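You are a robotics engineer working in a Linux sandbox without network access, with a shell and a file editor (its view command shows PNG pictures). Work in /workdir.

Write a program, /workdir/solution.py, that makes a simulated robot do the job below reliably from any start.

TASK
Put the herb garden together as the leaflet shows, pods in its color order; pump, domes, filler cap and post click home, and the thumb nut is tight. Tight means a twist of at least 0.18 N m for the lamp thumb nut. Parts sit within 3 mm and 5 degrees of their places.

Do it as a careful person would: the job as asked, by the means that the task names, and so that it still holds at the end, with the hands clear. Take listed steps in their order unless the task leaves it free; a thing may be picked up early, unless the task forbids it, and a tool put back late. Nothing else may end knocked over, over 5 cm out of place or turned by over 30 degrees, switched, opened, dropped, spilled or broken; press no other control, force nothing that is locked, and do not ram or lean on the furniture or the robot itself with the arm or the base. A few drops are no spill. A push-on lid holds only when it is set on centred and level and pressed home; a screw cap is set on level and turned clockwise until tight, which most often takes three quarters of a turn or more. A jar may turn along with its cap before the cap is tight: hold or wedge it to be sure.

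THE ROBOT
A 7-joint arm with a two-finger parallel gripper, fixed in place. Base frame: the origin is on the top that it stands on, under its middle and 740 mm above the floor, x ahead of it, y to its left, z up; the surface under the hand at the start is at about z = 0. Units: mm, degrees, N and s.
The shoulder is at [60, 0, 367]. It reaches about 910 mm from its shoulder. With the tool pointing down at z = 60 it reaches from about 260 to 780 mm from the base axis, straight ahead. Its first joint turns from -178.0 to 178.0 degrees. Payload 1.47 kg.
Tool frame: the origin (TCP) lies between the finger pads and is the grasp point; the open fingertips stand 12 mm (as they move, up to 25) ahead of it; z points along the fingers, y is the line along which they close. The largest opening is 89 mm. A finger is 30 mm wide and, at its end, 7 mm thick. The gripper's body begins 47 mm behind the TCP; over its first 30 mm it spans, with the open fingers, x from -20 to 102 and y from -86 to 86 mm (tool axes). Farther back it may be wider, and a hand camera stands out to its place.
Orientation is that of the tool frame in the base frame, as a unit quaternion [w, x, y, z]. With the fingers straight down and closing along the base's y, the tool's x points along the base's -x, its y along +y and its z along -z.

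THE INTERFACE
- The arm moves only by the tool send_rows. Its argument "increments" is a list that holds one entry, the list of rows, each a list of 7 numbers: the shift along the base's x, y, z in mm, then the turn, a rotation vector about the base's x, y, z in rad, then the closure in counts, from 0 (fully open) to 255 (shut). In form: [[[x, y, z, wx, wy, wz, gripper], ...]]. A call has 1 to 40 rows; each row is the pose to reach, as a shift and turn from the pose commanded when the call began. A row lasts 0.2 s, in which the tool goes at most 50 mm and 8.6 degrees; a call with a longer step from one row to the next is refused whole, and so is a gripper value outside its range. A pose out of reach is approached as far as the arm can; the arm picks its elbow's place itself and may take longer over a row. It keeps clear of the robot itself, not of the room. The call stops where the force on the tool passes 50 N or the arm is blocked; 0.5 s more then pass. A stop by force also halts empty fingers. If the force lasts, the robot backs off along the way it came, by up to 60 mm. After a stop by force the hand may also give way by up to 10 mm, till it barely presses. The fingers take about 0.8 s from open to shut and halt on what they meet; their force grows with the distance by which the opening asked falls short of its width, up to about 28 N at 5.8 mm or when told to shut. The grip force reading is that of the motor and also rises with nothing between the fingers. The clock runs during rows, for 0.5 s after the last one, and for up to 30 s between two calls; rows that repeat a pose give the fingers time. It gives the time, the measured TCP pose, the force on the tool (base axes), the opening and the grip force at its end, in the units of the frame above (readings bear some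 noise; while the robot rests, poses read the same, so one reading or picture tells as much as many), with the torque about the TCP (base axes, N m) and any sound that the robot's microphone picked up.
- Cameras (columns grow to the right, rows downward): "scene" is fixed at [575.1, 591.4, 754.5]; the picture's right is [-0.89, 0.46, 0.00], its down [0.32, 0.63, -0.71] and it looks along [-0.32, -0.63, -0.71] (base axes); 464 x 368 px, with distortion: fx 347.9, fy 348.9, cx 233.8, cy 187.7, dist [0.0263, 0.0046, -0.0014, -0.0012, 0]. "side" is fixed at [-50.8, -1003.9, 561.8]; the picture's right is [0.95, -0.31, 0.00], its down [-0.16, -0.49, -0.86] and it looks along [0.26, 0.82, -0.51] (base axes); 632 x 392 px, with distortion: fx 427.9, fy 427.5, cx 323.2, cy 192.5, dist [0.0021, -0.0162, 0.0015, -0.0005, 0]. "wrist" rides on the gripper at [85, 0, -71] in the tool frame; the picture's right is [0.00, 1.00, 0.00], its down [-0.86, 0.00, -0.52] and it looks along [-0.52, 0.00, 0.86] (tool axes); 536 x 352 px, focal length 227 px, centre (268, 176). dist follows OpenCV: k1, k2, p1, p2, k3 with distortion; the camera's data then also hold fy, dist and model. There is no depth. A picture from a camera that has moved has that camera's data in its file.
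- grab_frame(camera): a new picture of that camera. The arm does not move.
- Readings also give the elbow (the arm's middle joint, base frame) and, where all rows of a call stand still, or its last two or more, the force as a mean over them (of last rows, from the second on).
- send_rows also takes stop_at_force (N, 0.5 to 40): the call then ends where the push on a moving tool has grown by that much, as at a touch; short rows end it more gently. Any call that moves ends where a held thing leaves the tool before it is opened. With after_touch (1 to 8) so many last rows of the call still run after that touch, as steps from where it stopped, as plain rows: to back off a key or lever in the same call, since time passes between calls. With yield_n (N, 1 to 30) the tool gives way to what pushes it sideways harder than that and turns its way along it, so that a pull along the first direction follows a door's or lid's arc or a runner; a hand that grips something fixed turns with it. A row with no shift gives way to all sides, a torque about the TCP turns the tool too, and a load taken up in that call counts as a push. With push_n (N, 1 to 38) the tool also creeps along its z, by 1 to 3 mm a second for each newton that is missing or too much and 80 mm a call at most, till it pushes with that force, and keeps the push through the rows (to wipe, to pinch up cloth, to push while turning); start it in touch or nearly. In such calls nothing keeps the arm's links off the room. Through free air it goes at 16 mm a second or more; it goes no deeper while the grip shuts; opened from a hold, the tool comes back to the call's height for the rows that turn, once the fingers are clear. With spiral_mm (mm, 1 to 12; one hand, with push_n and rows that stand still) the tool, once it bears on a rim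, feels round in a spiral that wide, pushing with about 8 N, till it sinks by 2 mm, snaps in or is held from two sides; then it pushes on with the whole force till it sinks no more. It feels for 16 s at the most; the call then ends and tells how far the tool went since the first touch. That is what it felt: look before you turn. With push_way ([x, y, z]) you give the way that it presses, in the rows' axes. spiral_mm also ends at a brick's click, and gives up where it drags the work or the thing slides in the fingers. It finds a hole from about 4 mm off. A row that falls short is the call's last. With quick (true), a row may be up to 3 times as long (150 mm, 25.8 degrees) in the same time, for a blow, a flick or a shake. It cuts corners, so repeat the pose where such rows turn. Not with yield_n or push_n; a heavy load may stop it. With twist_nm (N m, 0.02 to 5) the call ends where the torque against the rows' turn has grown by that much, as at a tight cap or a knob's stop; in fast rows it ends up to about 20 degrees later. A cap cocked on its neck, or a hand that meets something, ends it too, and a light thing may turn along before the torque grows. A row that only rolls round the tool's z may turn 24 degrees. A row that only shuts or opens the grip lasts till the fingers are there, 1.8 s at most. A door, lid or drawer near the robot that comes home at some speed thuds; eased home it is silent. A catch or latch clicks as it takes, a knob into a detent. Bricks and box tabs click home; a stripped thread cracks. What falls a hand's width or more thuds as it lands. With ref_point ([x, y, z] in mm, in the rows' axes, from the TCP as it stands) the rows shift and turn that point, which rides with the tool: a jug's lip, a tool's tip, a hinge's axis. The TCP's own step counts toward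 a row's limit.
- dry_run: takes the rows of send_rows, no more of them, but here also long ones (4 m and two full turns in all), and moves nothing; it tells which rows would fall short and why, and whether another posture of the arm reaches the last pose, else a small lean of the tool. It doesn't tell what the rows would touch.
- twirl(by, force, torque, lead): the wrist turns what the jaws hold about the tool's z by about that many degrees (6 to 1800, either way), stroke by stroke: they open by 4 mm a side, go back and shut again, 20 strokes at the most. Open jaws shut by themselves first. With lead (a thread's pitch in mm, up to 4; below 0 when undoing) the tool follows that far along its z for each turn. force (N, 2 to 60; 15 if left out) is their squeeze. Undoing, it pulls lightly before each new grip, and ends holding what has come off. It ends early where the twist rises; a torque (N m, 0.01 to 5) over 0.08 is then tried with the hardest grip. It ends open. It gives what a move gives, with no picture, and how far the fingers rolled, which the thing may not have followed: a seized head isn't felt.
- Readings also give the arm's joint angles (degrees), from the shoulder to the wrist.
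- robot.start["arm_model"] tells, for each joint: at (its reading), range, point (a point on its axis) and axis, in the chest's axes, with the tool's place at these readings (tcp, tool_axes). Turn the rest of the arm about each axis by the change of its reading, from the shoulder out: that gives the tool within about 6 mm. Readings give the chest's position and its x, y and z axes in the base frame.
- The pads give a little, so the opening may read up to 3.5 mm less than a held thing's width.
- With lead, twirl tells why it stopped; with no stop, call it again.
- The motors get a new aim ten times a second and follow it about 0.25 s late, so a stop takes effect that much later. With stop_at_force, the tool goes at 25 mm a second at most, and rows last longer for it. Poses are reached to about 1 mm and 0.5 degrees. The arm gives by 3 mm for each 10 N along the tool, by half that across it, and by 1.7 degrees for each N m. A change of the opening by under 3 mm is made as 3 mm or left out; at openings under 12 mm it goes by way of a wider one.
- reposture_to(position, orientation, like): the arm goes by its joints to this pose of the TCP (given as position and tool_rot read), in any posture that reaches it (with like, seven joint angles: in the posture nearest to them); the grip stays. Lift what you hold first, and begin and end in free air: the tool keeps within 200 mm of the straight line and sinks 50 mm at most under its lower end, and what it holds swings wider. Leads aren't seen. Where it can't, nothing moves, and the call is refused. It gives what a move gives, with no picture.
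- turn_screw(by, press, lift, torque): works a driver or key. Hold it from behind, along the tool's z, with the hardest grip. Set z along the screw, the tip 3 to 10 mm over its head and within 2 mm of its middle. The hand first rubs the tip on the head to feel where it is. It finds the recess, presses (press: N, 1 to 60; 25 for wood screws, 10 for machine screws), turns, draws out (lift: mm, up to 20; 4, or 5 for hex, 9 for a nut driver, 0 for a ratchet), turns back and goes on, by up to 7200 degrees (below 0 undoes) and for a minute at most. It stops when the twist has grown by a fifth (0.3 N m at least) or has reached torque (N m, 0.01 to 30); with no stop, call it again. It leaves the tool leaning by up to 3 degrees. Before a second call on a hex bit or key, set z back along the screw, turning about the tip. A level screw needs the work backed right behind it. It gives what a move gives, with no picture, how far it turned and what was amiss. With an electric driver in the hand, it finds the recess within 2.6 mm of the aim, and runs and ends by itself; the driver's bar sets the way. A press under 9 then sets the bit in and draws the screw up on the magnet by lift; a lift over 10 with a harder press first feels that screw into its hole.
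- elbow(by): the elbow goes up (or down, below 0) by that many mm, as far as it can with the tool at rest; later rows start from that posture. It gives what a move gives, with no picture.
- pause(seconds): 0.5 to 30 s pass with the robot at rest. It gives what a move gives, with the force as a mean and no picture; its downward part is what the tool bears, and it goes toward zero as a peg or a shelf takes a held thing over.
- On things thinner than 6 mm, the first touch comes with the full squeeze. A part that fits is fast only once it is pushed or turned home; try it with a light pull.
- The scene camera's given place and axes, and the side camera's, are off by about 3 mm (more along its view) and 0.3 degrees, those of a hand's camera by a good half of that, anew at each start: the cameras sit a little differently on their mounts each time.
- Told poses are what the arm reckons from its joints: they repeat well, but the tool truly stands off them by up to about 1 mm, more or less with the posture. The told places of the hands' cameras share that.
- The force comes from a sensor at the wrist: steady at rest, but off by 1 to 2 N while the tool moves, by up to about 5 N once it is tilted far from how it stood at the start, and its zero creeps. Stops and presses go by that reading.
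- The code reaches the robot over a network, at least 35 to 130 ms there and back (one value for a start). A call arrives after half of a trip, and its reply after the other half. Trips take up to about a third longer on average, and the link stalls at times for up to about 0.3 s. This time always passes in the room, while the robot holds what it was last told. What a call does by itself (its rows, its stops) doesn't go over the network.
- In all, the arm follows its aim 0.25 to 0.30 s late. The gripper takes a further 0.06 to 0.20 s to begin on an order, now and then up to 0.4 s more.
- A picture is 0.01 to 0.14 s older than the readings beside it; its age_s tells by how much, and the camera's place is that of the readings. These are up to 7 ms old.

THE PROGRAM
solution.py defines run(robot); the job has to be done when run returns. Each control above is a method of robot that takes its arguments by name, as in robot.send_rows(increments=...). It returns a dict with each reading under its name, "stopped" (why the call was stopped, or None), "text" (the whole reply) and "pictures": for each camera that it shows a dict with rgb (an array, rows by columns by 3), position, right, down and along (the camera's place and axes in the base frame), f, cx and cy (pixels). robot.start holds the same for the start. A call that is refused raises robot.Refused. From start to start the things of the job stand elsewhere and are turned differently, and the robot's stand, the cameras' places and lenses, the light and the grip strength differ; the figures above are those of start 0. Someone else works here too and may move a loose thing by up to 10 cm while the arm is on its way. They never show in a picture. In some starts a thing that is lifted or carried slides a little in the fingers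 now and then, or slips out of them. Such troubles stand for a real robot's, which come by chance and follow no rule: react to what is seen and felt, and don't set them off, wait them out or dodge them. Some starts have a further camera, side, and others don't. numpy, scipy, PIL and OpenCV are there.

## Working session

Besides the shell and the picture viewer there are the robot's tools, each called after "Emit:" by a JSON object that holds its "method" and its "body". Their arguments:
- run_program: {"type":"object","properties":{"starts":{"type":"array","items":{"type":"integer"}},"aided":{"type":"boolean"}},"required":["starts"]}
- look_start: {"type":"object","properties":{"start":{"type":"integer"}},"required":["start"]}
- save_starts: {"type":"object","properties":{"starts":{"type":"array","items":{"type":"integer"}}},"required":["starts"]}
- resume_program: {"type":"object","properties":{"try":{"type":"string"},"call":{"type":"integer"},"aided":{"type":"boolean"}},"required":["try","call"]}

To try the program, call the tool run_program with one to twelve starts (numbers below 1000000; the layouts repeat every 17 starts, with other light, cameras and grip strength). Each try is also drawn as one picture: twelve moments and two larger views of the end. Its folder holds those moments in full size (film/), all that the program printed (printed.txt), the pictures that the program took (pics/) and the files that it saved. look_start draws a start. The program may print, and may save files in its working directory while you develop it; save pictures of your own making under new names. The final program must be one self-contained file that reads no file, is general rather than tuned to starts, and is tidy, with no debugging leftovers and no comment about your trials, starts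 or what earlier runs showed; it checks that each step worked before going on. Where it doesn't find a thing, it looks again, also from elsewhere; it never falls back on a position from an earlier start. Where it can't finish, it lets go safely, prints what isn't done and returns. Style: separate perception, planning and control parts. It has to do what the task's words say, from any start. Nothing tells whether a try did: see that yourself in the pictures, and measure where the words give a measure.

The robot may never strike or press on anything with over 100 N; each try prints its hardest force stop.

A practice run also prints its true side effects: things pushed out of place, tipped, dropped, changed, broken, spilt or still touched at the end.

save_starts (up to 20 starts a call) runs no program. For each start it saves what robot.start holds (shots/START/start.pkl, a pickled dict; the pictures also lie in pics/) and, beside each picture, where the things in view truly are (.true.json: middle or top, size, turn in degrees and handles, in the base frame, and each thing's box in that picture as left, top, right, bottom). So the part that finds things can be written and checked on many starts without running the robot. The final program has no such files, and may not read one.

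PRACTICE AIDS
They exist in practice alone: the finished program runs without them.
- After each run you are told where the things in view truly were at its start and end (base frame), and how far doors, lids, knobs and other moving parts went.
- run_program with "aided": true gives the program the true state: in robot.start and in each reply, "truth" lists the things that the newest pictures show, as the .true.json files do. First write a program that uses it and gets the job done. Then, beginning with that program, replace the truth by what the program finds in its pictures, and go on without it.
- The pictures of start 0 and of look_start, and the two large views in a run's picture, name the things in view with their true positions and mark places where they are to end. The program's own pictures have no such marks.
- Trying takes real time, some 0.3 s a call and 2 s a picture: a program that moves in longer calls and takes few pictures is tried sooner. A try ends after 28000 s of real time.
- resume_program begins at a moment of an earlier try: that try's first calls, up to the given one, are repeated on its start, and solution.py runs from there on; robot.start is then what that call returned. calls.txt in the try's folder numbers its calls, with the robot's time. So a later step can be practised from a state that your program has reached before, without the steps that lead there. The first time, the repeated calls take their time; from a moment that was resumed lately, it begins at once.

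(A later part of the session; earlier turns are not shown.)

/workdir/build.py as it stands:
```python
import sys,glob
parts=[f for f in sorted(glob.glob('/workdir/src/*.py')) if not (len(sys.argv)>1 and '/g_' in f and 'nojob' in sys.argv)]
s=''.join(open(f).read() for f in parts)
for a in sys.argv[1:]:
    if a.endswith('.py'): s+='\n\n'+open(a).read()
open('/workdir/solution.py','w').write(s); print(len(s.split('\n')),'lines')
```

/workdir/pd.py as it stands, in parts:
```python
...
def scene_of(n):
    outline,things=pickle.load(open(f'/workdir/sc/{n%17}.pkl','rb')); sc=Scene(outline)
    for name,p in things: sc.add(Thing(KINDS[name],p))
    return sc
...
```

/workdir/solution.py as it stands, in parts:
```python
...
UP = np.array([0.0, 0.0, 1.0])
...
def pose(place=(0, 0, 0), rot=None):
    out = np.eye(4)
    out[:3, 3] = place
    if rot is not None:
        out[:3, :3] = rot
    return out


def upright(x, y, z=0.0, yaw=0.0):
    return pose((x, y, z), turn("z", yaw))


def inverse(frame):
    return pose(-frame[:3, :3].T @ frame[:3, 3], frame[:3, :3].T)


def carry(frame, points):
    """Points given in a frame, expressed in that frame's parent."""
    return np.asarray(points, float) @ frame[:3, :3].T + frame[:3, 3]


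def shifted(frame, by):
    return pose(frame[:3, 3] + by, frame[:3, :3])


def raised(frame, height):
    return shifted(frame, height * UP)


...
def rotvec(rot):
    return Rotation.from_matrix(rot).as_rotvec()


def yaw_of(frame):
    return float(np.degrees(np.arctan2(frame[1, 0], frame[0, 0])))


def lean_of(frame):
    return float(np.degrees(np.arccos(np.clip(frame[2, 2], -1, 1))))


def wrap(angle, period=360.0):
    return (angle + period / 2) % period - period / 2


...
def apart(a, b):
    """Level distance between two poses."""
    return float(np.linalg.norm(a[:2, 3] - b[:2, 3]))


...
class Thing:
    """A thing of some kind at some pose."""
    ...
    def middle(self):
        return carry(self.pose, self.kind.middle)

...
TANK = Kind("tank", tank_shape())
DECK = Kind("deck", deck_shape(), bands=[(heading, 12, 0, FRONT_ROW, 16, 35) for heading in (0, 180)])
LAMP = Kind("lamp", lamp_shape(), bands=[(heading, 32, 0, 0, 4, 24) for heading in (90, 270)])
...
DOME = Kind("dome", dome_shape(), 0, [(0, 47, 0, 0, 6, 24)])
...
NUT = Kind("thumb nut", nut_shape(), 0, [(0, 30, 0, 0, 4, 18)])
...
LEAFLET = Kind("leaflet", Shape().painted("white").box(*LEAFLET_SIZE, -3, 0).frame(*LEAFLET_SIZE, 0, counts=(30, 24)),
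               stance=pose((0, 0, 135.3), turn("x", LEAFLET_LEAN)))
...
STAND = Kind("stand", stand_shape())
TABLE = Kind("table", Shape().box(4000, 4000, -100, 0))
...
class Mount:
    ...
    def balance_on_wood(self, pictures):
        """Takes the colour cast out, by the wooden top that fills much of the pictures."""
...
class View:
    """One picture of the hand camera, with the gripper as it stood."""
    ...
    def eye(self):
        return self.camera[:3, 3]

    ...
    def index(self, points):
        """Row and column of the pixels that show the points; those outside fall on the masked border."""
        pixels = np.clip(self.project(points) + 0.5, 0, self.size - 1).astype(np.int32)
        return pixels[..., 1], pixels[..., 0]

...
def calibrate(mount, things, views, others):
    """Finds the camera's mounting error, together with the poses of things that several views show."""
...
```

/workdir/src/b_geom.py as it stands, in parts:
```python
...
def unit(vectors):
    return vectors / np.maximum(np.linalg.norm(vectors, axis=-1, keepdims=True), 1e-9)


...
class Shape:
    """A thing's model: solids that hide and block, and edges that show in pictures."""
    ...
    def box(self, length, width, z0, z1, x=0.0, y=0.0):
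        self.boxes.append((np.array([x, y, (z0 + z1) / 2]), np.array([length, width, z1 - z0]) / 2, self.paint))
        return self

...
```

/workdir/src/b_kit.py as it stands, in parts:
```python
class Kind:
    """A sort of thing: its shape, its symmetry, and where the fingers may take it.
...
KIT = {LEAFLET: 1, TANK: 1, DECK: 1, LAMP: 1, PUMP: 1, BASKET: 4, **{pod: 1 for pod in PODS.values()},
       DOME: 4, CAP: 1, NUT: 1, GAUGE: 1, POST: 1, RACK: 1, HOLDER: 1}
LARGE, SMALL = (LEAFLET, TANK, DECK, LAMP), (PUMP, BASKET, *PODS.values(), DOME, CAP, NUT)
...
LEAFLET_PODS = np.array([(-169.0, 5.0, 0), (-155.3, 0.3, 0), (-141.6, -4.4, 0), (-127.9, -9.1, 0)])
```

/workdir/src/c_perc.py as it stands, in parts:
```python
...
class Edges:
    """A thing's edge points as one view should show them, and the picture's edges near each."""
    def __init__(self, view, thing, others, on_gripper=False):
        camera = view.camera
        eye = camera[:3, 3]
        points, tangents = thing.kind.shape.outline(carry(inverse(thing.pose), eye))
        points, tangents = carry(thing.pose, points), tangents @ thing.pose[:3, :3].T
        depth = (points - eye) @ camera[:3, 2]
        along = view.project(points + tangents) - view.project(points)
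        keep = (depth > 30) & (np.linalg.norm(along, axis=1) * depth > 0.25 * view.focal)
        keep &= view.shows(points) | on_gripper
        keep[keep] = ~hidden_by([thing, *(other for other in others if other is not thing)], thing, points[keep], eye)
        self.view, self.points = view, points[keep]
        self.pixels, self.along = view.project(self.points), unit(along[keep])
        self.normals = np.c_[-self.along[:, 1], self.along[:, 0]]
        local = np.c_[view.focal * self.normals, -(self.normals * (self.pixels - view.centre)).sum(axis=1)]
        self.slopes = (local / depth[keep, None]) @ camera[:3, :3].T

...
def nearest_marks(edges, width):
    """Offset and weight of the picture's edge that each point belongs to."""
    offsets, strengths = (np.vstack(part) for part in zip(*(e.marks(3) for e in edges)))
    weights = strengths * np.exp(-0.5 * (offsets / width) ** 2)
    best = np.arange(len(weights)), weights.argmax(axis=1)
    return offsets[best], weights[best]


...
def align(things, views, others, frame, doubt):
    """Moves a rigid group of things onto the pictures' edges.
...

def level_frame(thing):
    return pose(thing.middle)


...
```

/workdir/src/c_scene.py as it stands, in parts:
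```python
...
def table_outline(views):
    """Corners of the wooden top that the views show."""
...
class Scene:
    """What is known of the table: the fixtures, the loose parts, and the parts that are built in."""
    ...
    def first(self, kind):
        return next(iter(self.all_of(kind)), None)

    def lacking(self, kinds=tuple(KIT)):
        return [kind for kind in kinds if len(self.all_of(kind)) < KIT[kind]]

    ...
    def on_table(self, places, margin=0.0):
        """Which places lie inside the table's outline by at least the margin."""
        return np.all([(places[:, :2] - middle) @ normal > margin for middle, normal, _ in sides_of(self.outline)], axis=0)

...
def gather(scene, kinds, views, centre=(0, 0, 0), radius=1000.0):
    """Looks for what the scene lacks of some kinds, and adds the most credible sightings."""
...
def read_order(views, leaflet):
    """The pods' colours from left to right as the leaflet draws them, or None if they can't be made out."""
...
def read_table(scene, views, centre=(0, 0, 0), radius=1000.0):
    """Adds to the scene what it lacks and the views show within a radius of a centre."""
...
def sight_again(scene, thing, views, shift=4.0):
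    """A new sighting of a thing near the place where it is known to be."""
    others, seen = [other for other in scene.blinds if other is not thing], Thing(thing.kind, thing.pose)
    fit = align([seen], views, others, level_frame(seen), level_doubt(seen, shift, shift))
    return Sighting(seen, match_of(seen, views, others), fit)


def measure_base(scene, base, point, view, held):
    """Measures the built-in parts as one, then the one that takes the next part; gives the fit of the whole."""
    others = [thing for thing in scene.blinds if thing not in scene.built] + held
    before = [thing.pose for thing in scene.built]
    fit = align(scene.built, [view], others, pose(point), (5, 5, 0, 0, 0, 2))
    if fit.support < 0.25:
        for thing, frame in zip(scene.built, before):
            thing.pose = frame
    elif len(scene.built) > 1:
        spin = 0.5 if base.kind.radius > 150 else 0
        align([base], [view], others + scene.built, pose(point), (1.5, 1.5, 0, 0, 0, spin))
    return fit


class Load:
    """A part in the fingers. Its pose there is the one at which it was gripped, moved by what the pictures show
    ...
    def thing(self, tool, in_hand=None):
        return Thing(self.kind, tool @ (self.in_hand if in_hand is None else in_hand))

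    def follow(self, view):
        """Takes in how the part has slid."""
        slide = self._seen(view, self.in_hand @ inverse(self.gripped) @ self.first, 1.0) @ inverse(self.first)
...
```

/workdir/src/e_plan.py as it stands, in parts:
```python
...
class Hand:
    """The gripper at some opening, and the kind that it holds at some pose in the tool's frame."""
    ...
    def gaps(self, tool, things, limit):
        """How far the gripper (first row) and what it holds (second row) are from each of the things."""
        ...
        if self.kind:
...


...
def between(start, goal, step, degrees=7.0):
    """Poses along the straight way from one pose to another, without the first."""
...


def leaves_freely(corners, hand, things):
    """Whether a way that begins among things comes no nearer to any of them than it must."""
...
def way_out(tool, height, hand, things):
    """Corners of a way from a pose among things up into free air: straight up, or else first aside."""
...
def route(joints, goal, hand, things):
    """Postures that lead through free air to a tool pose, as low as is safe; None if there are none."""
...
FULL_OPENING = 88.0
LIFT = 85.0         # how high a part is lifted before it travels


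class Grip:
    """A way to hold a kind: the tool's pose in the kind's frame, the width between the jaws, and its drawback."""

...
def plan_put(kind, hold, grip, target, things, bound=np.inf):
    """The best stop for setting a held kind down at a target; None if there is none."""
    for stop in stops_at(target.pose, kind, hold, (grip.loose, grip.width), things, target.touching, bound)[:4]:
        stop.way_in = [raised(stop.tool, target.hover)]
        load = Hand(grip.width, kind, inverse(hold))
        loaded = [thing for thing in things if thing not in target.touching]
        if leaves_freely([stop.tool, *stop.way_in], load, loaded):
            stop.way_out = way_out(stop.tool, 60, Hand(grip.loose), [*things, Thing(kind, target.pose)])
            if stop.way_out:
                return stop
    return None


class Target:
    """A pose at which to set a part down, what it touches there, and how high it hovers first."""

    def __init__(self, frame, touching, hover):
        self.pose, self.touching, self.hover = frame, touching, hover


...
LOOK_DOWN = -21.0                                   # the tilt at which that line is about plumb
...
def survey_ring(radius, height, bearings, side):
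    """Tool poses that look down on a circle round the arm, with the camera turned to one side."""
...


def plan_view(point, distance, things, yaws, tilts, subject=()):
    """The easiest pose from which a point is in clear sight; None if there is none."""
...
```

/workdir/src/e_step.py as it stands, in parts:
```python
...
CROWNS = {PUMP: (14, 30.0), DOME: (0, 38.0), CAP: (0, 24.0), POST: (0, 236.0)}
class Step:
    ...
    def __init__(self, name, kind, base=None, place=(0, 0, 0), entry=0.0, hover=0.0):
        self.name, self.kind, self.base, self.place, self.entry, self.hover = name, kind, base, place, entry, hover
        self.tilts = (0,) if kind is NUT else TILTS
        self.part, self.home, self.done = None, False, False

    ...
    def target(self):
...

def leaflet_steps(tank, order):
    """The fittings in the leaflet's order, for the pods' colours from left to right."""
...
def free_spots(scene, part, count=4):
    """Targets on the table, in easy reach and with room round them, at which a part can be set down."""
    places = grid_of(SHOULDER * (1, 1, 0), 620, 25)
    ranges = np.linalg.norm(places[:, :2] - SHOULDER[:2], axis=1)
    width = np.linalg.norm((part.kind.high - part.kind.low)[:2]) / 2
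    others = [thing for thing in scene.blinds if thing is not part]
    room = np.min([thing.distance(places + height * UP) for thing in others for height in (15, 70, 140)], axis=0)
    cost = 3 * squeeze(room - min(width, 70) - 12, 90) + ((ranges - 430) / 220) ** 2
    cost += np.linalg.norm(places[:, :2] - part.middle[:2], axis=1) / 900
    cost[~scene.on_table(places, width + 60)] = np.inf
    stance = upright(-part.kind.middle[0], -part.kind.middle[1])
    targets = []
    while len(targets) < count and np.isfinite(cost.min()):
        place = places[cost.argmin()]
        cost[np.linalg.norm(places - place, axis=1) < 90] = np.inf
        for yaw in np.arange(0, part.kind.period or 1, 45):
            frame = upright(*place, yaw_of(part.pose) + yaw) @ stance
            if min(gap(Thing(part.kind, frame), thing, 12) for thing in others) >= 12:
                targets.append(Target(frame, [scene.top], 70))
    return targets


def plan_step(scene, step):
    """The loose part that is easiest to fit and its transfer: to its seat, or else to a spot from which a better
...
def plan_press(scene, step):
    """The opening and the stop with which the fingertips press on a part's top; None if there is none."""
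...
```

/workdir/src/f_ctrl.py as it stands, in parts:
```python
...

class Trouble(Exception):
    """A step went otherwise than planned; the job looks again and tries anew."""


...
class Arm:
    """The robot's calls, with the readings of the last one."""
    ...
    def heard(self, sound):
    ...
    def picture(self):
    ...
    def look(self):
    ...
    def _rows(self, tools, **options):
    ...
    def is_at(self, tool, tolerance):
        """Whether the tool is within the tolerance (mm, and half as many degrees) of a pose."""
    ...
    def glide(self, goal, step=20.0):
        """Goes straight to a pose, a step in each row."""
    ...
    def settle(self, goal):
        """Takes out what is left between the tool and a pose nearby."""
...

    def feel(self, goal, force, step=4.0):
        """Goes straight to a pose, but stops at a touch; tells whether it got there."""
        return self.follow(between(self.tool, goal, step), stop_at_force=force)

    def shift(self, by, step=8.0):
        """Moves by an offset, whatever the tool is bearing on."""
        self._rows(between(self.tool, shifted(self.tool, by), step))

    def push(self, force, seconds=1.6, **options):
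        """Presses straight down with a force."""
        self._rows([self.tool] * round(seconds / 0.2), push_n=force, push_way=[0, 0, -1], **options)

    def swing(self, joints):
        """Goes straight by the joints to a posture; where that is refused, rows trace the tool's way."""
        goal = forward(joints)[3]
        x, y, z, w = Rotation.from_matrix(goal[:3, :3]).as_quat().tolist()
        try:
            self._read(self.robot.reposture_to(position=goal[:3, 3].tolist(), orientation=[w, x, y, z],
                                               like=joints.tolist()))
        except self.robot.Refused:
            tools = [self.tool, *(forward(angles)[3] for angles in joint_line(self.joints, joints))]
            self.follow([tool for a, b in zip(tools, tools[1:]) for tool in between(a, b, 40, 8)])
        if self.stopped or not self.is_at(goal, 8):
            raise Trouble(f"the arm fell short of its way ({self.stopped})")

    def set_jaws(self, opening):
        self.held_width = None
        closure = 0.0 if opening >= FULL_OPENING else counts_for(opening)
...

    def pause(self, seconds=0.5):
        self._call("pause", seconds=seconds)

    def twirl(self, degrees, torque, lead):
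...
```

```bash
cd /workdir && ls src
sed -n '/^def plan_pick/,/^def plan_put/p' src/e_plan.py
```

```text
a_head.py
b_geom.py
b_kit.py
c_perc.py
c_scene.py
d_kin.py
e_plan.py
e_step.py
f_ctrl.py
def plan_pick(part, grip, things, touching, escape, bound=np.inf):
    """The best stop for taking a part with a grip, with its ways in and out; None if there is none."""
    others = [thing for thing in things if thing is not part]
    load = Hand(grip.width, part.kind, inverse(grip.frame))
    for stop in stops_at(part.pose, part.kind, grip.frame, (grip.wide, grip.width), others, touching, bound)[:4]:
        if escape:
            stop.way_out = first_free([[frame @ stop.spin @ grip.frame for frame in escape]], stop.tool, load, others)
        else:
            stop.way_out = way_out(stop.tool, LIFT, load, others)
        stop.way_in = stop.way_out and way_out(stop.tool, 65, Hand(grip.wide), things)
        if stop.way_in:
            stop.strain += 0.3 * (len(stop.way_in) - 1)
            return stop
    return None


def plan_put(kind, hold, grip, target, things, bound=np.inf):
```

```bash
cd /workdir && python3 - <<'EOF'
p='src/f_ctrl.py'; s=open(p).read()
a=s.index('    def feel('); b=s.index('    def swing(')
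s=s[:a]+'''    def feel(self, goal, force, step=4.0):
        """Goes straight to a pose, but stops at a touch; tells whether it got there. A stop counts as a touch
        once it has come twice at one place."""
        for _ in range(4):
            before = self.tool
            if self.follow(between(self.tool, goal, step), stop_at_force=force):
                return True
            if self.is_at(goal, 1) or self.is_at(before, 1.5):
                break
            step = min(step, 2.0) if self.is_at(goal, 30) else step
        return self.is_at(goal, 1)

    def shift(self, by, step=8.0):
        """Moves by an offset, whatever the tool is bearing on."""
        self._rows(between(self.tool, shifted(self.tool, by), step))

    def push(self, force, seconds=1.6, **options):
        """Presses straight down with a force."""
        self._rows([self.tool] * round(seconds / 0.2), push_n=force, push_way=[0, 0, -1], **options)

    def unload(self, unladen):
        """Takes the push off, down to the force that was read in free air."""
        bearing = self.force[2] - unladen[2]
        if bearing > 3:
            self.shift(GIVE * (bearing - 1.5) * UP)

'''+s[b:]
s=s.replace('''class Trouble(Exception):''','''GIVE = 0.3      # mm that the arm gives along the tool for each newton


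class Trouble(Exception):''')
s=s.replace('''    def pause(self''','''    def grasp(self, width, opening=0.0):
        """Shuts the jaws toward an opening, on something of that width."""
        self.set_jaws(opening)
        if not width - 4.5 < self.opening < width + 2:
            raise Trouble(f"the jaws shut to {self.opening:.0f} mm instead of {width:.0f} mm")
        self.held_width = self.opening

    def pause(self''')
open(p,'w').write(s)
EOF
cat > src/g_job.py <<'EOF'


# =============================================================================
# 5. The job
# =============================================================================

TRIES = 6
TOUCH = 5.0                         # N, the push that counts as a touch
SOFT_GRIP = {DOME: 42.0}            # the opening asked for on parts that must not be squeezed hard
NUT_TWIST, NUT_LEAD = 0.27, 1.25

# Levels above which the hand travels: over anything at all, and over the small loose parts wherever they may be.
OVER_ALL, OVER_PARTS = Thing(TABLE, upright(0, 0, 268)), Thing(TABLE, upright(0, 0, 66))

INNER_RING = survey_ring(390, 450, np.linspace(-115, 85, 9), 90)
OUTER_RINGS = (survey_ring(600, 410, np.linspace(-100, 100, 11), -90),
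               survey_ring(330, 420, np.linspace(-100, 100, 8), -90),
               survey_ring(560, 410, np.linspace(-110, 110, 11), 90))


class Job:
    """The arm, what it knows of the table, and what it holds."""

    def __init__(self, robot):
        self.arm, self.scene, self.load, self.steps = Arm(robot), None, None, []
        self.lost_at = None

    # ---- Getting about ----

    @property
    def hand(self):
        return Hand(self.load.grip.width, self.load.kind, self.load.in_hand) if self.load else Hand(self.arm.opening)

    def travel(self, goal, level=OVER_PARTS):
        things = self.scene.things if self.scene else [Thing(STAND, np.eye(4))]
        stations = route(self.arm.joints, goal, self.hand, [*things, level])
        if stations is None:
            raise Trouble("there is no free way")
        for joints in stations:
            self.arm.swing(joints)

    def leave(self, corners, planned_start):
        """Follows a way out that was planned from a pose close to the tool's."""
        tools = [self.arm.tool, *(self.arm.tool @ inverse(planned_start) @ corner for corner in corners)]
        tools = [shifted(tool, corner[:3, 3] - planned_start[:3, 3] + tools[0][:3, 3] - tool[:3, 3])
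                 for tool, corner in zip(tools, [planned_start, *corners])]
        if not self.arm.follow([tool for a, b in zip(tools, tools[1:]) for tool in between(a, b, 14, 4)]):
            raise Trouble(f"the way out was blocked ({self.arm.stopped})")

    def get_clear(self):
        """Brings the hand from wherever it is into free air."""
        arm = self.arm
        if self.load and arm.held_width is None:
            self.load, self.lost_at = None, arm.tool[:3, 3] * (1, 1, 0)
        if self.hand.gaps(arm.tool, [*self.scene.things, OVER_PARTS], 10).min() < 6:
            if not self.load:
                arm.set_jaws(min(arm.opening + 8, FULL_OPENING))
            arm.shift(8 * UP)
            corners = way_out(arm.tool, LIFT, self.hand, self.scene.things) or [raised(arm.tool, LIFT)]
            self.leave(corners, arm.tool)

    # ---- Looking ----

    def rise(self, height):
        if self.arm.tool[2, 3] < height:
            self.arm.glide(raised(self.arm.tool, height - self.arm.tool[2, 3]), 35)

    def tour(self, ring):
        """Pictures from those poses of a ring that can be reached over the table, beginning at its nearer end."""
        if self.scene:
            ring = [tool for tool in ring if self.scene.on_table(tool[None, :3, 3], 110)[0]]
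        pictures = []
        self.arm.set_jaws(FULL_OPENING)
        self.rise(330)
        for tool in ring[::-1] if ring and apart(ring[-1], self.arm.tool) < apart(ring[0], self.arm.tool) else ring:
            try:
                self.travel(tool, OVER_ALL)
            except Trouble:
                self.rise(330)
                continue
            pictures.append(self.arm.picture())
        return pictures

    def views_from(self, ring):
        return [View(*picture, self.arm.mount) for picture in self.tour(ring)]

    def views_at(self, point, distance, count, tilts=(LOOK_DOWN, 0, -35), subject=()):
        """Views of a point from up to so many different sides."""
        views, yaws = [], list(range(0, 360, 30))
        self.arm.set_jaws(FULL_OPENING)
        while len(views) < count:
            tool = plan_view(point, distance, [*self.scene.things, OVER_PARTS], yaws, tilts, subject)
            if tool is None:
                break
            self.travel(tool)
            views.append(self.arm.look())
            yaws = [yaw for yaw in yaws if abs(wrap(yaw - yaw_of(tool) - 180)) > 70]
        return views

    def survey(self):
        """Finds the table, the kit and the leaflet, and reads the pods' order."""
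        mount = self.arm.mount
        pictures = self.tour(INNER_RING)
        if not pictures:
            raise Trouble("the arm cannot look over the table")
        mount.balance_on_wood([picture for picture, _, _ in pictures])
        views = [View(*picture, mount) for picture in pictures]
        outline = table_outline(views)
        if outline is None:
            raise Trouble("the table cannot be made out")
        scene = self.scene = Scene(outline)
        for ring in OUTER_RINGS:
            views += self.views_from(ring)
            gather(scene, LARGE, views)
            calibrate(mount, [thing for thing in scene.things if thing.kind in (TANK, DECK, LAMP)], views, scene.blinds)
            read_table(scene, views)
            if not scene.lacking():
                break
        if scene.lacking([TANK, LEAFLET]):
            raise Trouble("the tank or the leaflet cannot be found")
        leaflet = scene.first(LEAFLET)
        order = read_order(views, leaflet)
        if order is None:
            panel = carry(leaflet.pose, LEAFLET_PODS.mean(axis=0))
            order = read_order(self.views_at(panel, 200, 3, (20, 0, 35, LOOK_DOWN), [leaflet]), leaflet)
        if order is None:
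            raise Trouble("the pods' order cannot be read from the leaflet")
        self.steps = leaflet_steps(scene.first(TANK), order)

    def look_for(self, kind):
        """Looks for a part that the scene lacks: where it was lost, then over the whole table."""
        scene = self.scene
        if self.lost_at is not None:
            centre, self.lost_at = self.lost_at, None
            views = []
            for distance in (260, 400):
                if scene.lacking([kind]):
                    views += self.views_at(centre + 20 * UP, distance, 2)
                    read_table(scene, views, centre, distance)
        for ring in (INNER_RING, *OUTER_RINGS):
            if scene.lacking([kind]):
                read_table(scene, self.views_from(ring))

    # ---- Taking a part ----

    def take(self, transfer):
        """Takes a part as planned; tells whether it did, for the part may turn out to be elsewhere."""
        arm, scene, part, grip, stop = self.arm, self.scene, transfer.part, transfer.grip, transfer.pick
        arm.set_jaws(grip.wide)
        self.travel(stop.way_in[-1])
        sighting = sight_again(scene, part, [arm.look()])
        if not present(sighting):
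            scene.loose.remove(part)
            self.lost_at = part.middle * (1, 1, 0)
            return False
        moved, part.pose = sighting.thing.pose @ inverse(part.pose), sighting.thing.pose
        goal = moved @ stop.tool
        for corner in stop.way_in[::-1]:
            arm.glide(moved @ corner, 10)
        if not arm.feel(goal, TOUCH):
            raise Trouble("the fingers met something on their way to the part")
        arm.settle(goal)
        arm.grasp(grip.width, SOFT_GRIP.get(part.kind, 0.0))
        scene.loose.remove(part)
        self.load = Load(part, grip, arm.look())
        self.leave(stop.way_out, stop.tool)
        return True

    def fetch(self, step):
        """Gets a part for a step into the hand, in a grip with which it can be fitted."""
        for _ in range(5):
            if self.lost_at is not None or not any(part.kind is step.kind for part in self.scene.loose):
                self.look_for(step.kind)
            transfer = plan_step(self.scene, step)
            if transfer is None:
                raise Trouble("no part for it can be found and reached")
            if self.take(transfer):
                if not transfer.target.on_table:
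                    return
                self.set_down(transfer.target)
        raise Trouble("the part cannot be got into the hand")

    # ---- Setting a part down ----

    def hover(self, target):
        """Carries the part over a target; gives the stop planned there and a view."""
        load = self.load
        stop = plan_put(load.kind, inverse(load.in_hand), load.grip, target, self.scene.things)
        if stop is None:
            raise Trouble("the part cannot be set down in this grip")
        self.travel(stop.way_in[-1])
        view = self.arm.look()
        load.follow(view)
        return stop, view

    def let_go(self, stop, unladen):
        self.arm.unload(unladen)
        self.arm.set_jaws(self.load.grip.loose)
        self.load = None
        self.leave(stop.way_out, stop.tool)

    def set_down(self, target):
        """Sets the part down on the table."""
        arm = self.arm
        stop, _ = self.hover(target)
        unladen, goal = arm.force, target.pose @ stop.spin @ inverse(self.load.in_hand)
        arm.glide(raised(goal, 20), 14)
        arm.feel(raised(goal, -6), 3, 2)
        self.scene.loose.append(Thing(self.load.kind, target.pose @ stop.spin))
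        self.let_go(stop, unladen)

    def insert(self, step):
        """Lowers the part into its seat and lets it go there."""
        arm, load = self.arm, self.load
        stop, view = self.hover(step.target)
        if measure_base(self.scene, step.base.part, step.target.pose[:3, 3], view, [load.thing(arm.tool)]).support < 0.25:
            raise Trouble("the garden is not where it was")
        unladen, goal = arm.force, step.target.pose @ stop.spin @ inverse(load.in_hand)
        arm.sounds.clear()
        arm.glide(raised(goal, step.hover), 10)
        if arm.feel(raised(goal, step.entry + 5), TOUCH):
            arm.settle(raised(goal, step.entry + 5))
            arm.feel(raised(goal, -3), TOUCH, 3)
        if step.kind is NUT:
            arm.push(4)
        else:
            force = 9 if step.kind in SOFT_GRIP else 20 if step.kind in CROWNS else 10
            if arm.tool[2, 3] - goal[2, 3] > step.slack and not arm.heard("snap"):
                arm.push(force, spiral_mm=5)
            elif step.kind in CROWNS and not arm.heard("snap"):
                arm.push(force)
            if arm.tool[2, 3] - goal[2, 3] > step.slack and not arm.heard("snap"):
                raise Trouble(f"the part stands {arm.tool[2, 3] - goal[2, 3]:.1f} mm above its seat")
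        step.part = Thing(step.kind, step.target.pose)
        self.scene.built.append(step.part)
        if step.kind is NUT:
            self.tighten(step, goal)
        self.let_go(stop, unladen)
        step.home = step.home or step.kind not in (*CROWNS, NUT) or (step.kind in CROWNS and arm.heard("snap"))

    def tighten(self, step, goal):
        """Runs the nut down its stud until it is tight."""
        arm = self.arm
        for _ in range(8):
            arm.twirl(1800, NUT_TWIST, NUT_LEAD)
            if "twist" in str(arm.stopped) + arm.text:
                step.home = True
                return

    def press(self, step):
        """Presses a part home with the fingertips."""
        arm, stop = self.arm, plan_press(self.scene, step)
        if stop is None:
            raise Trouble("the part's top cannot be reached")
        arm.set_jaws(CROWNS[step.kind][0])
        self.travel(stop.way_in[-1])
        unladen = arm.force
        arm.sounds.clear()
        arm.glide(raised(stop.tool, 20), 10)
        arm.feel(raised(stop.tool, -3), TOUCH, 3)
        for force in (24, 38):
            if not arm.heard("snap"):
                arm.push(force, 2.0)
        step.home = arm.heard("snap")
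        arm.unload(unladen)
        self.leave(stop.way_in, stop.tool)
        if not step.home:
            raise Trouble("the part did not click")

    def check(self, step):
        """Makes sure that the part is in its seat."""
        if not present(sight_again(self.scene, step.part, [self.arm.look()], 2.0)):
            self.scene.built.remove(step.part)
            self.lost_at, step.part, step.home = step.part.middle * (1, 1, 0), None, False
            raise Trouble("the part is not in its seat")

    def fit(self, step):
        """Does one step; after a trouble it gets clear and goes on from what is left to do."""
        for _ in range(TRIES):
            try:
                self.get_clear()
                if step.part is None:
                    if not self.load:
                        self.fetch(step)
                    self.insert(step)
                    self.check(step)
                if not step.home:
                    self.press(step)
                step.done = True
                return
            except Trouble as trouble:
                print(f"{step.name}: {trouble}")


def run(robot):
    job = Job(robot)
    try:
        job.survey()
    except Trouble as trouble:
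        print(f"Not done: nothing is put together, since {trouble}.")
        return
    for step in job.steps:
        job.fit(step)
        if not step.done:
            break
    undone = [step.name for step in job.steps if not step.done]
    print("Not done: " + ", ".join(undone) if undone else "The herb garden is put together.")
EOF
python3 - <<'EOF'
p='/workdir/src/e_step.py'; s=open(p).read()
s=s.replace('''        self.part, self.home''','''        self.slack = min(entry - 2.5, 8.0) if kind in CROWNS else 2.5
        self.part, self.home''')
s=s.replace("Target(frame, [scene.top], 70)","Target(frame, [scene.top], LIFT, on_table=True)")
open(p,'w').write(s)
p='/workdir/src/e_plan.py'; s=open(p).read()
s=s.replace('''    def __init__(self, frame, touching, hover):
        self.pose, self.touching, self.hover = frame, touching, hover''','''    def __init__(self, frame, touching, hover, on_table=False):
        self.pose, self.touching, self.hover, self.on_table = frame, touching, hover, on_table''')
open(p,'w').write(s)
p='/workdir/src/c_scene.py'; s=open(p).read()
s=s.replace('''def measure_base(''','''def present(sighting):
    """Whether a sighting bears out that a thing is where it was thought to be."""
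    return sighting.fit.support > 0.15 and sighting.score > 0.5


def measure_base(''')
open(p,'w').write(s)
EOF
cat > x_debug.py <<'EOF'
import pickle,time as _t
_log=open('log.txt','w',buffering=1); _T0=_t.time(); _N=[0,0.0]
def note(*a):
    with np.printoptions(precision=1,suppress=True,linewidth=200): print('[%4.0f %4.0f]'%(_N[1],_t.time()-_T0),*a,file=_log)
_print=print
def print(*a,**k):
    _print(*a,**k)
    if 'file' not in k: note('PRINT',*a)
def _wrap(owner,name,after=None,before=None):
    f=getattr(owner,name) if owner else globals()[name]
    def g(*a,**k):
        b=before(*a,**k) if before else None
        r=f(*a,**k)
        if after: after(r,b,*a,**k)
        return r
    setattr(owner,name,g) if owner else globals().__setitem__(name,g)
def _rd(self,reply):
    _N[1]=reply['time']
    if reply.get('heard') or (reply.get('stopped') and 'push' not in reply['stopped']): note('   reply',reply.get('heard'),reply.get('stopped'),'w',reply['gripper_width'])
_wrap(Arm,'_read',before=_rd)
_TR=[]
def _pic(r,b,self): _N[0]+=1; _TR.append(('pic',_N[0],self.tool,self.opening,[(t.kind.name,t.pose) for t in (_J[0].scene.things if _J[0].scene else [])],_J[0].load and (_J[0].load.kind.name,_J[0].load.in_hand),self.mount.error,self.mount.balance)); pickle.dump(_TR,open('trace.pkl','wb'))
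_wrap(Arm,'picture',_pic)
_J=[None]
_wrap(Job,'__init__',lambda r,b,self,robot:_J.__setitem__(0,self))
def _st(self): return 'z%.1f F%s w%.1f %s'%(self.tool[2,3],np.round(self.force),self.opening,(self.stopped or '')[:40])
_wrap(Arm,'feel',lambda r,b,self,goal,*a,**k:note('  feel',r,'off',np.round(self.tool[:3,3]-goal[:3,3],1),_st(self)))
_wrap(Arm,'push',lambda r,b,self,f,*a,**k:note('  push',f,k,'moved',np.round(self.tool[:3,3]-b,1),_st(self)),lambda self,*a,**k:self.tool[:3,3].copy())
_wrap(Arm,'grasp',lambda r,b,self,*a:note('  grasp',_st(self)))
_wrap(Arm,'twirl',lambda r,b,self,*a:note('  twirl',_st(self),self.text[:400].replace('\n',' | ')))
_wrap(Arm,'swing',lambda r,b,self,j:np.abs(self.joints-j).max()>6 and note('  swing off',np.round(self.joints-j)))
def _sa(r,b,scene,thing,views,*a): note('  sight pic',_N[0],thing.kind.name,'m%.2f s%.2f n%d'%(r.match,r.fit.support,r.fit.count),'d',np.round(r.thing.middle-thing.middle,1)[:2],'%.1f'%wrap(yaw_of(r.thing.pose)-yaw_of(thing.pose)))
_wrap(None,'sight_again',_sa)
_wrap(None,'measure_base',lambda r,b,sc,base,p,*a:note('  base pic',_N[0],'s%.2f n%d'%(r.support,r.count),'tank',np.round(carry(sc.built[0].pose@inverse(b[0]),p)-p,1)[:2],'%.1f'%wrap(yaw_of(sc.built[0].pose)-yaw_of(b[0])),'base',np.round(carry(base.pose@inverse(b[1]),p)-p,1)[:2]),lambda sc,base,*a:(sc.built[0].pose,base.pose))
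def _fo(r,b,self,view):
    d=view.tool@self.in_hand; e=view.tool@self.gripped
    note('  slide',np.round(d[:3,3]-e[:3,3],1),np.round(np.degrees(rotvec(d[:3,:3]@e[:3,:3].T)),1),'first',np.round(self.first[:3,3]-self.gripped[:3,3],1))
_wrap(Load,'follow',_fo)
_wrap(None,'plan_step',lambda r,b,sc,step:note('plan',step.name,r and ('%.1f tilt %d at'%(r.strain,round(180-lean_of(r.grip.frame))),np.round(r.part.middle[:2]).tolist(),'stage' if r.target.on_table else '')))
def _sv(r,b,self):
    sc=self.scene; note('survey',_N[0],'pics lack',[k.name for k in sc.lacking()],[s.name for s in self.steps[6:10]],'mount',np.round(self.arm.mount.error,2).tolist())
    pickle.dump((sc.outline,[(t.kind.name,t.pose) for t in sc.things if t.kind in KIT]),open('scene.pkl','wb'))
_wrap(Job,'survey',_sv)
_wrap(Job,'press',before=lambda self,step:note(' press',step.name))
_wrap(Job,'look_for',lambda r,b,self,k:note(' looked; lack',[k.name for k in self.scene.lacking()]),lambda self,k:note(' look_for',k.name,self.lost_at))
EOF
python3 build.py x_debug.py && python3 -c "
exec(open('solution.py').read().replace(\"open('log.txt','w',buffering=1)\",\"open('/dev/null','w')\"))"
```

```text
2185 lines
```

```bash
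cd /workdir && python3 - <<'EOF'
p='src/g_job.py'; s=open(p).read()
a=s.index("        tools = [self.arm.tool, *(self.arm.tool @ inverse(planned_start)"); b=s.index("        if not self.arm.follow([tool for a, b in zip(tools, tools[1:]) for tool in between(a, b, 14, 4)])")
s=s[:a]+'''        error = inverse(planned_start) @ self.arm.tool
        tools = [tool @ error for tool in (planned_start, *corners)]
'''+s[b:]
open(p,'w').write(s)
EOF
python3 build.py x_debug.py
```

```text
2184 lines
```

Emit:
{"method": "run_program", "body": {"starts": [26,32]}}

```text
start 26: the program ran to its end; ended at 130 s after 81 calls; force stops 0; side effects: hg deck is still touched; picture: runs/019_start26/film.png
truly, at the start (base frame, mm): herb garden tank middle [48.0, -289.0, 44.0], turned 4.0 degrees; planting deck middle [302.0, -2.0, 18.0], turned -5.0 degrees; grow basket middle [5.0, -504.0, 29.0], turned -121.0 degrees; basil seed pod middle [170.0, -444.0, 32.0], turned -77.0 degrees; grow basket middle [126.0, -785.0, 29.0], turned 33.0 degrees; chive seed pod middle [396.0, -613.0, 32.0], turned 77.0 degrees; grow basket middle [318.0, -284.0, 29.0], turned -124.0 degrees; dill seed pod middle [276.0, -379.0, 32.0], turned 143.0 degrees; grow basket middle [148.0, -510.0, 29.0], turned -84.0 degrees; thyme seed pod middle [459.0, -621.0, 32.0], turned -5.0 degrees; water gauge middle [428.0, -517.0, 57.0], turned -96.0 degrees; grow lamp middle [442.0, -269.0, 12.0], turned -92.0 degrees; water pump middle [18.0, -620.0, 20.0], turned -67.0 degrees; grow dome middle [471.0, 167.0, 19.0], turned 56.0 degrees; grow dome middle [311.0, -179.0, 19.0], turned -29.0 degrees; grow dome middle [385.0, 121.0, 19.0], turned 93.0 degrees
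truly, at the end (base frame, mm): herb garden tank middle [47.0, -289.0, 44.0], turned 4.0 degrees; planting deck middle [49.0, -304.0, 128.0], turned 3.0 degrees; grow basket middle [5.0, -504.0, 29.0], turned -121.0 degrees; basil seed pod middle [170.0, -444.0, 32.0], turned -77.0 degrees; grow basket middle [126.0, -785.0, 29.0], turned 33.0 degrees; chive seed pod middle [396.0, -613.0, 32.0], turned 77.0 degrees; grow basket middle [318.0, -284.0, 29.0], turned -124.0 degrees; dill seed pod middle [276.0, -379.0, 32.0], turned 143.0 degrees; grow basket middle [148.0, -510.0, 29.0], turned -84.0 degrees; thyme seed pod middle [459.0, -621.0, 32.0], turned -5.0 degrees; water gauge middle [428.0, -517.0, 57.0], turned -96.0 degrees; grow lamp middle [442.0, -269.0, 12.0], turned -92.0 degrees; water pump middle [49.0, -310.0, 31.0], turned -176.0 degrees; grow dome middle [471.0, 167.0, 19.0], turned 56.0 degrees; grow dome middle [311.0, -179.0, 19.0], turned -29.0 degrees; grow dome middle [385.0, 121.0, 19.0], turned 93.0 degrees
deck: the garden is not where it was
deck: the garden is not where it was
deck: the garden is not where it was
deck: the garden is not where it was
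deck: the garden is not where it was
deck: the garden is not where it was
Not done: deck, basket 1, basket 2, basket 3, basket 4, green pod, purple pod, yellow pod, red pod, dome 1, dome 2, dome 3, dome 4, gauge, filler cap, post, lamp, thumb nut

start 32: the program ran to its end; ended at 122 s after 77 calls; force stops 0; side effects: hg deck is still touched; picture: runs/019_start32/film.png
truly, at the start (base frame, mm): herb garden tank middle [275.0, -200.0, 44.0], turned -89.0 degrees; planting deck middle [291.0, 66.0, 18.0], turned -3.0 degrees; grow basket middle [-16.0, -477.0, 29.0], turned -136.0 degrees; basil seed pod middle [369.0, -744.0, 32.0], turned 90.0 degrees; grow basket middle [535.0, -590.0, 29.0], turned -140.0 degrees; chive seed pod middle [278.0, -723.0, 32.0], turned 170.0 degrees; grow basket middle [-30.0, -285.0, 29.0], turned -12.0 degrees; dill seed pod middle [449.0, -602.0, 32.0], turned -163.0 degrees; grow basket middle [109.0, -550.0, 29.0], turned -139.0 degrees; thyme seed pod middle [237.0, -458.0, 32.0], turned -127.0 degrees; water gauge middle [408.0, -518.0, 57.0], turned -82.0 degrees; grow lamp middle [444.0, -196.0, 12.0], turned -88.0 degrees; water pump middle [183.0, -526.0, 20.0], turned 82.0 degrees; grow dome middle [337.0, 289.0, 19.0], turned -38.0 degrees; grow dome middle [357.0, 203.0, 19.0], turned -155.0 degrees; grow dome middle [425.0, 317.0, 19.0], turned 81.0 degrees
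truly, at the end (base frame, mm): herb garden tank middle [274.0, -200.0, 44.0], turned -89.0 degrees; planting deck middle [259.0, -201.0, 127.0], turned -89.0 degrees; grow basket middle [-16.0, -477.0, 29.0], turned -136.0 degrees; basil seed pod middle [369.0, -744.0, 32.0], turned 90.0 degrees; grow basket middle [535.0, -590.0, 29.0], turned -140.0 degrees; chive seed pod middle [278.0, -723.0, 32.0], turned 170.0 degrees; grow basket middle [-30.0, -285.0, 29.0], turned -12.0 degrees; dill seed pod middle [449.0, -602.0, 32.0], turned -163.0 degrees; grow basket middle [109.0, -550.0, 29.0], turned -139.0 degrees; thyme seed pod middle [237.0, -458.0, 32.0], turned -127.0 degrees; water gauge middle [408.0, -518.0, 57.0], turned -82.0 degrees; grow lamp middle [444.0, -196.0, 12.0], turned -88.0 degrees; water pump middle [253.0, -201.0, 31.0], turned 91.0 degrees; grow dome middle [337.0, 289.0, 19.0], turned -38.0 degrees; grow dome middle [357.0, 203.0, 19.0], turned -155.0 degrees; grow dome middle [425.0, 317.0, 19.0], turned 81.0 degrees
deck: the garden is not where it was
deck: the garden is not where it was
deck: the garden is not where it was
deck: the garden is not where it was
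deck: the garden is not where it was
deck: the garden is not where it was
Not done: deck, basket 1, basket 2, basket 3, basket 4, green pod, purple pod, yellow pod, red pod, dome 1, dome 2, dome 3, dome 4, gauge, filler cap, post, lamp, thumb nut
```

```bash
cd /workdir && cat runs/019_start26/log.txt | head -30; cat runs/019_start32/log.txt | head -24; ls runs/019_start32/pics | tail -14
```

```text
[  31   67] survey 14 pics lack [] ['green pod', 'purple pod', 'yellow pod', 'red pod'] mount [0.35, -0.78, -0.48, -0.1, 0.14, 0.02]
[  31   69] plan pump ('1.1 tilt 0 at', [18.0, -618.0], '')
[  64   90]   sight pic 15 pump m0.80 s0.68 n57 d [ 0.6 -0.7] 0.1
[  69   94]   feel True off [ 0.1 -0.5 -0. ] z39.3 F[-0. -0. -0.] w68.0 
[  73   97]   grasp z39.5 F[0. 0. 0.] w51.9 
[  78  104]   slide [ 0.1 -1.5  2.3] [-1.2 -0.  -0.1] first [ 1.6 -0.   0. ]
[  78  104]   base pic 17 s0.47 n149 tank [-0.  -0.4] -0.4 base [-0.  -0.4]
[  84  111]   feel True off [ 0.4 -0.2 -0.5] z59.7 F[ 0. -0. -1.] w51.9 
[  86  114]    reply None stopped in row 4: the force on the tool changed by as much as was asked; the commanded pose now lies on the row's line, as far along as the tool got w 51.9
[  88  115]    reply None stopped in row 3: the force on the tool changed by as much as was asked; the commanded pose now lies on the row's line, as far along as the tool got w 51.9
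[  88  115]   feel False off [-0.3  0.1 10.8] z56.0 F[-0.  0.  1.] w51.9 stopped in row 3: the force on the tool 
[  93  123]    reply snap stopped in row 8: it sank and bears again, or is held from two sides; the commanded pose is now the measured one w 51.9
[  93  123]   push 20 {'spiral_mm': 5} moved [ 1.5 -2.1 -5.7] z50.3 F[0. 1. 8.] w51.9 stopped in row 8: it sank and bears agai
[  98  128]   sight pic 18 pump m0.69 s0.72 n52 d [0.8 0.4] 0.1
[  98  129] plan deck ('0.9 tilt 12 at', [302.0, -0.0], '')
[ 107  137]   sight pic 19 deck m1.23 s0.72 n157 d [ 0.4 -0.2] 0.0
[ 112  140]   feel True off [-0.3  0.4 -0.2] z42.8 F[ 0. -0.  0.] w28.0 
[ 115  142]   grasp z43.8 F[-0.  0.  1.] w12.0 
[ 125  156]   slide [0. 0. 0.] [0. 0. 0.] first [-0.4  0.6  0.4]
[ 125  156]   base pic 21 s0.00 n0 tank [0. 0.] 0.0 base [0. 0.]
[ 125  156] PRINT deck: the garden is not where it was
[ 126  158]   slide [0. 0. 0.] [0. 0. 0.] first [-0.4  0.6  0.4]
[ 126  158]   base pic 22 s0.00 n0 tank [0. 0.] 0.0 base [0. 0.]
[ 126  158] PRINT deck: the garden is not where it was
[ 127  159]   slide [0. 0. 0.] [0. 0. 0.] first [-0.4  0.6  0.4]
[ 127  159]   base pic 23 s0.00 n0 tank [0. 0.] 0.0 base [0. 0.]
[ 127  159] PRINT deck: the garden is not where it was
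[ 128  161]   slide [0. 0. 0.] [0. 0. 0.] first [-0.4  0.6  0.4]
[ 128  161]   base pic 24 s0.00 n0 tank [0. 0.] 0.0 base [0. 0.]
[ 128  161] PRINT deck: the garden is not where it was
[  38   76] survey 14 pics lack [] ['green pod', 'purple pod', 'yellow pod', 'red pod'] mount [1.48, -0.08, -1.56, -0.04, -0.05, -0.0]
[  38   79] plan pump ('1.1 tilt 0 at', [182.0, -527.0], '')
[  70   99]   sight pic 15 pump m0.82 s0.81 n61 d [0.1 0.4] -0.2
[  75  102]   feel True off [-0.   0.4 -0.3] z39.0 F[ 0.  0. -0.] w67.9 
[  78  104]   grasp z40.3 F[ 0.  0. -0.] w51.9 
[  83  110]   slide [ 1.8 -0.1  1.9] [-0.  -0.6 -0.1] first [ 1.9  0.  -1.7]
[  83  110]   base pic 17 s0.63 n158 tank [ 0.6 -0.1] 0.1 base [ 0.6 -0.1]
[  88  116]   feel True off [ 0.2 -0.4 -0.3] z61.1 F[ 0.  0. -1.] w51.9 
[  92  120]    reply None stopped in row 6: the force on the tool changed by as much as was asked; the commanded pose now lies on the row's line, as far along as the tool got w 51.9
[  93  122]    reply None stopped in row 2: the force on the tool changed by as much as was asked; the commanded pose now lies on the row's line, as far along as the tool got w 51.9
[  93  122]   feel False off [0.9 0.2 5.6] z52.0 F[1. 0. 0.] w51.9 stopped in row 2: the force on the tool 
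[  95  125]    reply snap None w 51.9
[  95  125]   push 20 {} moved [ 0.2  0.6 -1.4] z50.6 F[-1.  5. 18.] w51.9 
[  99  130]   sight pic 18 pump m0.52 s0.80 n52 d [-0.5  0.2] -0.3
[  99  130] plan deck ('1.0 tilt 12 at', [290.0, 65.0], '')
[ 105  135]   sight pic 19 deck m1.10 s0.75 n133 d [1.1 0.4] 0.1
[ 110  138]   feel True off [0.2 0.1 0.1] z43.1 F[0. 0. 0.] w28.1 
[ 111  140]   grasp z43.2 F[ 0. -0.  0.] w11.9 
[ 117  148]   slide [0. 0. 0.] [0. 0. 0.] first [-0.1  0.2 -0.6]
[ 117  148]   base pic 21 s0.00 n0 tank [0. 0.] 0.0 base [0. 0.]
[ 117  148] PRINT deck: the garden is not where it was
[ 118  150]   slide [0. 0. 0.] [0. 0. 0.] first [-0.1  0.2 -0.6]
[ 118  150]   base pic 22 s0.00 n0 tank [0. 0.] 0.0 base [0. 0.]
[ 118  150] PRINT deck: the garden is not where it was
076_wrist.json
076_wrist.png
080_wrist.json
080_wrist.png
082_wrist.json
082_wrist.png
084_wrist.json
084_wrist.png
086_wrist.json
086_wrist.png
088_wrist.json
088_wrist.png
090_wrist.json
090_wrist.png
```

```bash
cd /workdir && python3 - <<'EOF'
p='src/c_scene.py'; s=open(p).read()
a=s.index('def measure_base(')
s=s[:a]+'''def measure_garden(scene, base, point, views, held=(), shift=4.0):
    """Measures the built-in parts as one, then the base that takes the next part at a point.
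    Tells whether the views bear out where they are."""
    others = [*(thing for thing in scene.blinds if thing not in scene.built), *held]
    before = [thing.pose for thing in scene.built]
    fit = align(scene.built, views, others, pose(point), (shift, shift, 0, 0, 0, shift / 3))
    if fit.support < 0.25 or fit.count < 20:
        for thing, frame in zip(scene.built, before):
            thing.pose = frame
        return fit.count < 20
    if base is not scene.built[0]:
        align([base], views, others + scene.built, pose(point), (1, 1, 0, 0, 0, 0.4 if base.kind is DECK else 0))
    return True


class Load:
    """A part in the fingers: the pose at which it was gripped, and its edges as the camera saw them then."""

    def __init__(self, part, grip, view):
        self.kind, self.grip = part.kind, grip
        self.in_hand = self.gripped = inverse(view.tool) @ part.pose
        self.gripped[1, 3] -= (self.gripped @ grip.frame)[1, 3]
        seen = self.thing(view.tool)
        align([seen], [view], [], self._pads(view), (1.5, 0.5, 1.5, 0.5, 1.5, 0.5))
        self.likeness = likeness_of(seen, view)

    @staticmethod
    def _pads(view):
        """A frame between the pads whose y is the closing line and whose z points up."""
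        closing = view.tool[:3, 1]
        across = unit(np.cross(closing, UP))
        return pose(carry(view.tool, (0, 0, 12)), np.c_[across, closing, np.cross(across, closing)])

    def thing(self, tool):
        return Thing(self.kind, tool @ self.in_hand)

    def follow(self, view):
        """Takes in how far the part has slid since it was gripped."""
        seen = Thing(self.likeness, view.tool @ self.in_hand @ inverse(self.gripped))
        fit = align([seen], [view], [], self._pads(view), (1.5, 0.1, 10, 0.1, 10, 0.1))
        slid = inverse(view.tool) @ seen.pose @ self.gripped
        moves = carry(slid, self.kind.skin) - carry(self.gripped, self.kind.skin)
        self.in_hand = slid if fit.support > 0.3 and np.abs(moves).max() > 1.2 else self.gripped
'''
open(p,'w').write(s)

p='src/c_perc.py'; s=open(p).read()
s=s.replace('''        self.view, self.points = view, points[keep]
''','''        self.view, self.points, self.tangents = view, points[keep], tangents[keep]
''')
s=s.replace('''def level_frame(thing):''','''def likeness_of(thing, view):
    """A kind that has just those edges of a thing that a view shows, exactly where it shows them, in the tool's frame."""
    edges, shape = Edges(view, thing, []), Shape().box(0, 0, 0, 0)
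    offsets, weights = nearest_marks([edges], 1.0)
    points = edges.points + edges.slopes * (offsets / (edges.slopes ** 2).sum(axis=1))[:, None]
    shape.points = carry(inverse(view.tool), points[weights > 0.25])
    shape.tangents = edges.tangents[weights > 0.25] @ view.tool[:3, :3]
    return Kind(thing.kind.name, shape)


def level_frame(thing):''')
open(p,'w').write(s)

p='src/e_plan.py'; s=open(p).read()
s=s.replace('''        stop.way_in = [raised(stop.tool, target.hover)]
        load = Hand(grip.width, kind, inverse(hold))
        loaded = [thing for thing in things if thing not in target.touching]
        if leaves_freely([stop.tool, *stop.way_in], load, loaded):
''','''        over, load = raised(stop.tool, target.hover), Hand(grip.width, kind, inverse(hold))
        ways = [[over, shifted(over, target.pose[:3, :3] @ aside)] for aside in PEEKS.get(kind, ())] + [[over]]
        loaded = [thing for thing in things if thing not in target.touching]
        stop.way_in = next((way for way in ways if leaves_freely([stop.tool, *way], load, loaded)), None)
        if stop.way_in:
''')
s=s.replace('''LIFT = 85.0         # how high a part is lifted before it travels
''','''LIFT = 85.0         # how high a part is lifted before it travels

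# Where a part that would hide its seat from the camera waits instead, from the place over the seat.
PEEKS = {DECK: ((0, 70, 15), (0, -85, 15)), LAMP: ((45, 0, 5), (-45, 0, 5))}
''')
open(p,'w').write(s)

p='src/g_job.py'; s=open(p).read()
s=s.replace('''        if measure_base(self.scene, step.base.part, step.target.pose[:3, 3], view, [load.thing(arm.tool)]).support < 0.25:''','''        if not measure_garden(self.scene, step.base.part, step.target.pose[:3, 3], [view], [load.thing(arm.tool)], 2.0):''')
s=s.replace('''        arm.glide(raised(goal, 20), 14)
''','''        arm.glide(raised(goal, target.hover), 14)
        arm.glide(raised(goal, 20), 14)
''')
s=s.replace('''        if not present(sight_again(self.scene, step.part, [self.arm.look()], 2.0)):''','''        views = [self.arm.look()]
        measure_garden(self.scene, self.scene.built[0], step.part.middle, views)
        if not present(sight_again(self.scene, step.part, views, 2.0)):''')
s=s.replace('''                    self.press(step)
''','''                    self.press(step)
                    self.check(step)
''')
open(p,'w').write(s)

p='x_debug.py'; s=open(p).read()
a=s.index("_wrap(None,'measure_base'"); b=s.index("def _fo")
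s=s[:a]+'''_AL=[None]
_wrap(None,'align',lambda r,b,things,*a:len(_AL)<2 and _AL.append(r))
def _mb(sc,base,*a): del _AL[1:]; return (sc.built[0].pose,base.pose)
_wrap(None,'measure_garden',lambda r,b,sc,base,p,*a:note('  garden pic',_N[0],r,'s%.2f n%d'%(_AL[1].support,_AL[1].count),'tank',np.round(carry(sc.built[0].pose@inverse(b[0]),p)-p,1)[:2],'%.1f'%wrap(yaw_of(sc.built[0].pose)-yaw_of(b[0])),'base',np.round(carry(base.pose@inverse(b[1]),p)-p,1)[:2]),_mb)
'''+s[b:]
s=s.replace(""",'first',np.round(self.first[:3,3]-self.gripped[:3,3],1))
_wrap(Load,'follow',_fo)""",""",'s%.2f n%d'%(_AL[1].support,_AL[1].count))
_wrap(Load,'follow',_fo,lambda *a:_AL.__delitem__(slice(1,None)))""")
s=s.replace("'push' not in reply['stopped']","'as was asked' not in reply['stopped']")
open(p,'w').write(s)
EOF
python3 build.py x_debug.py
```

```text
2208 lines
```

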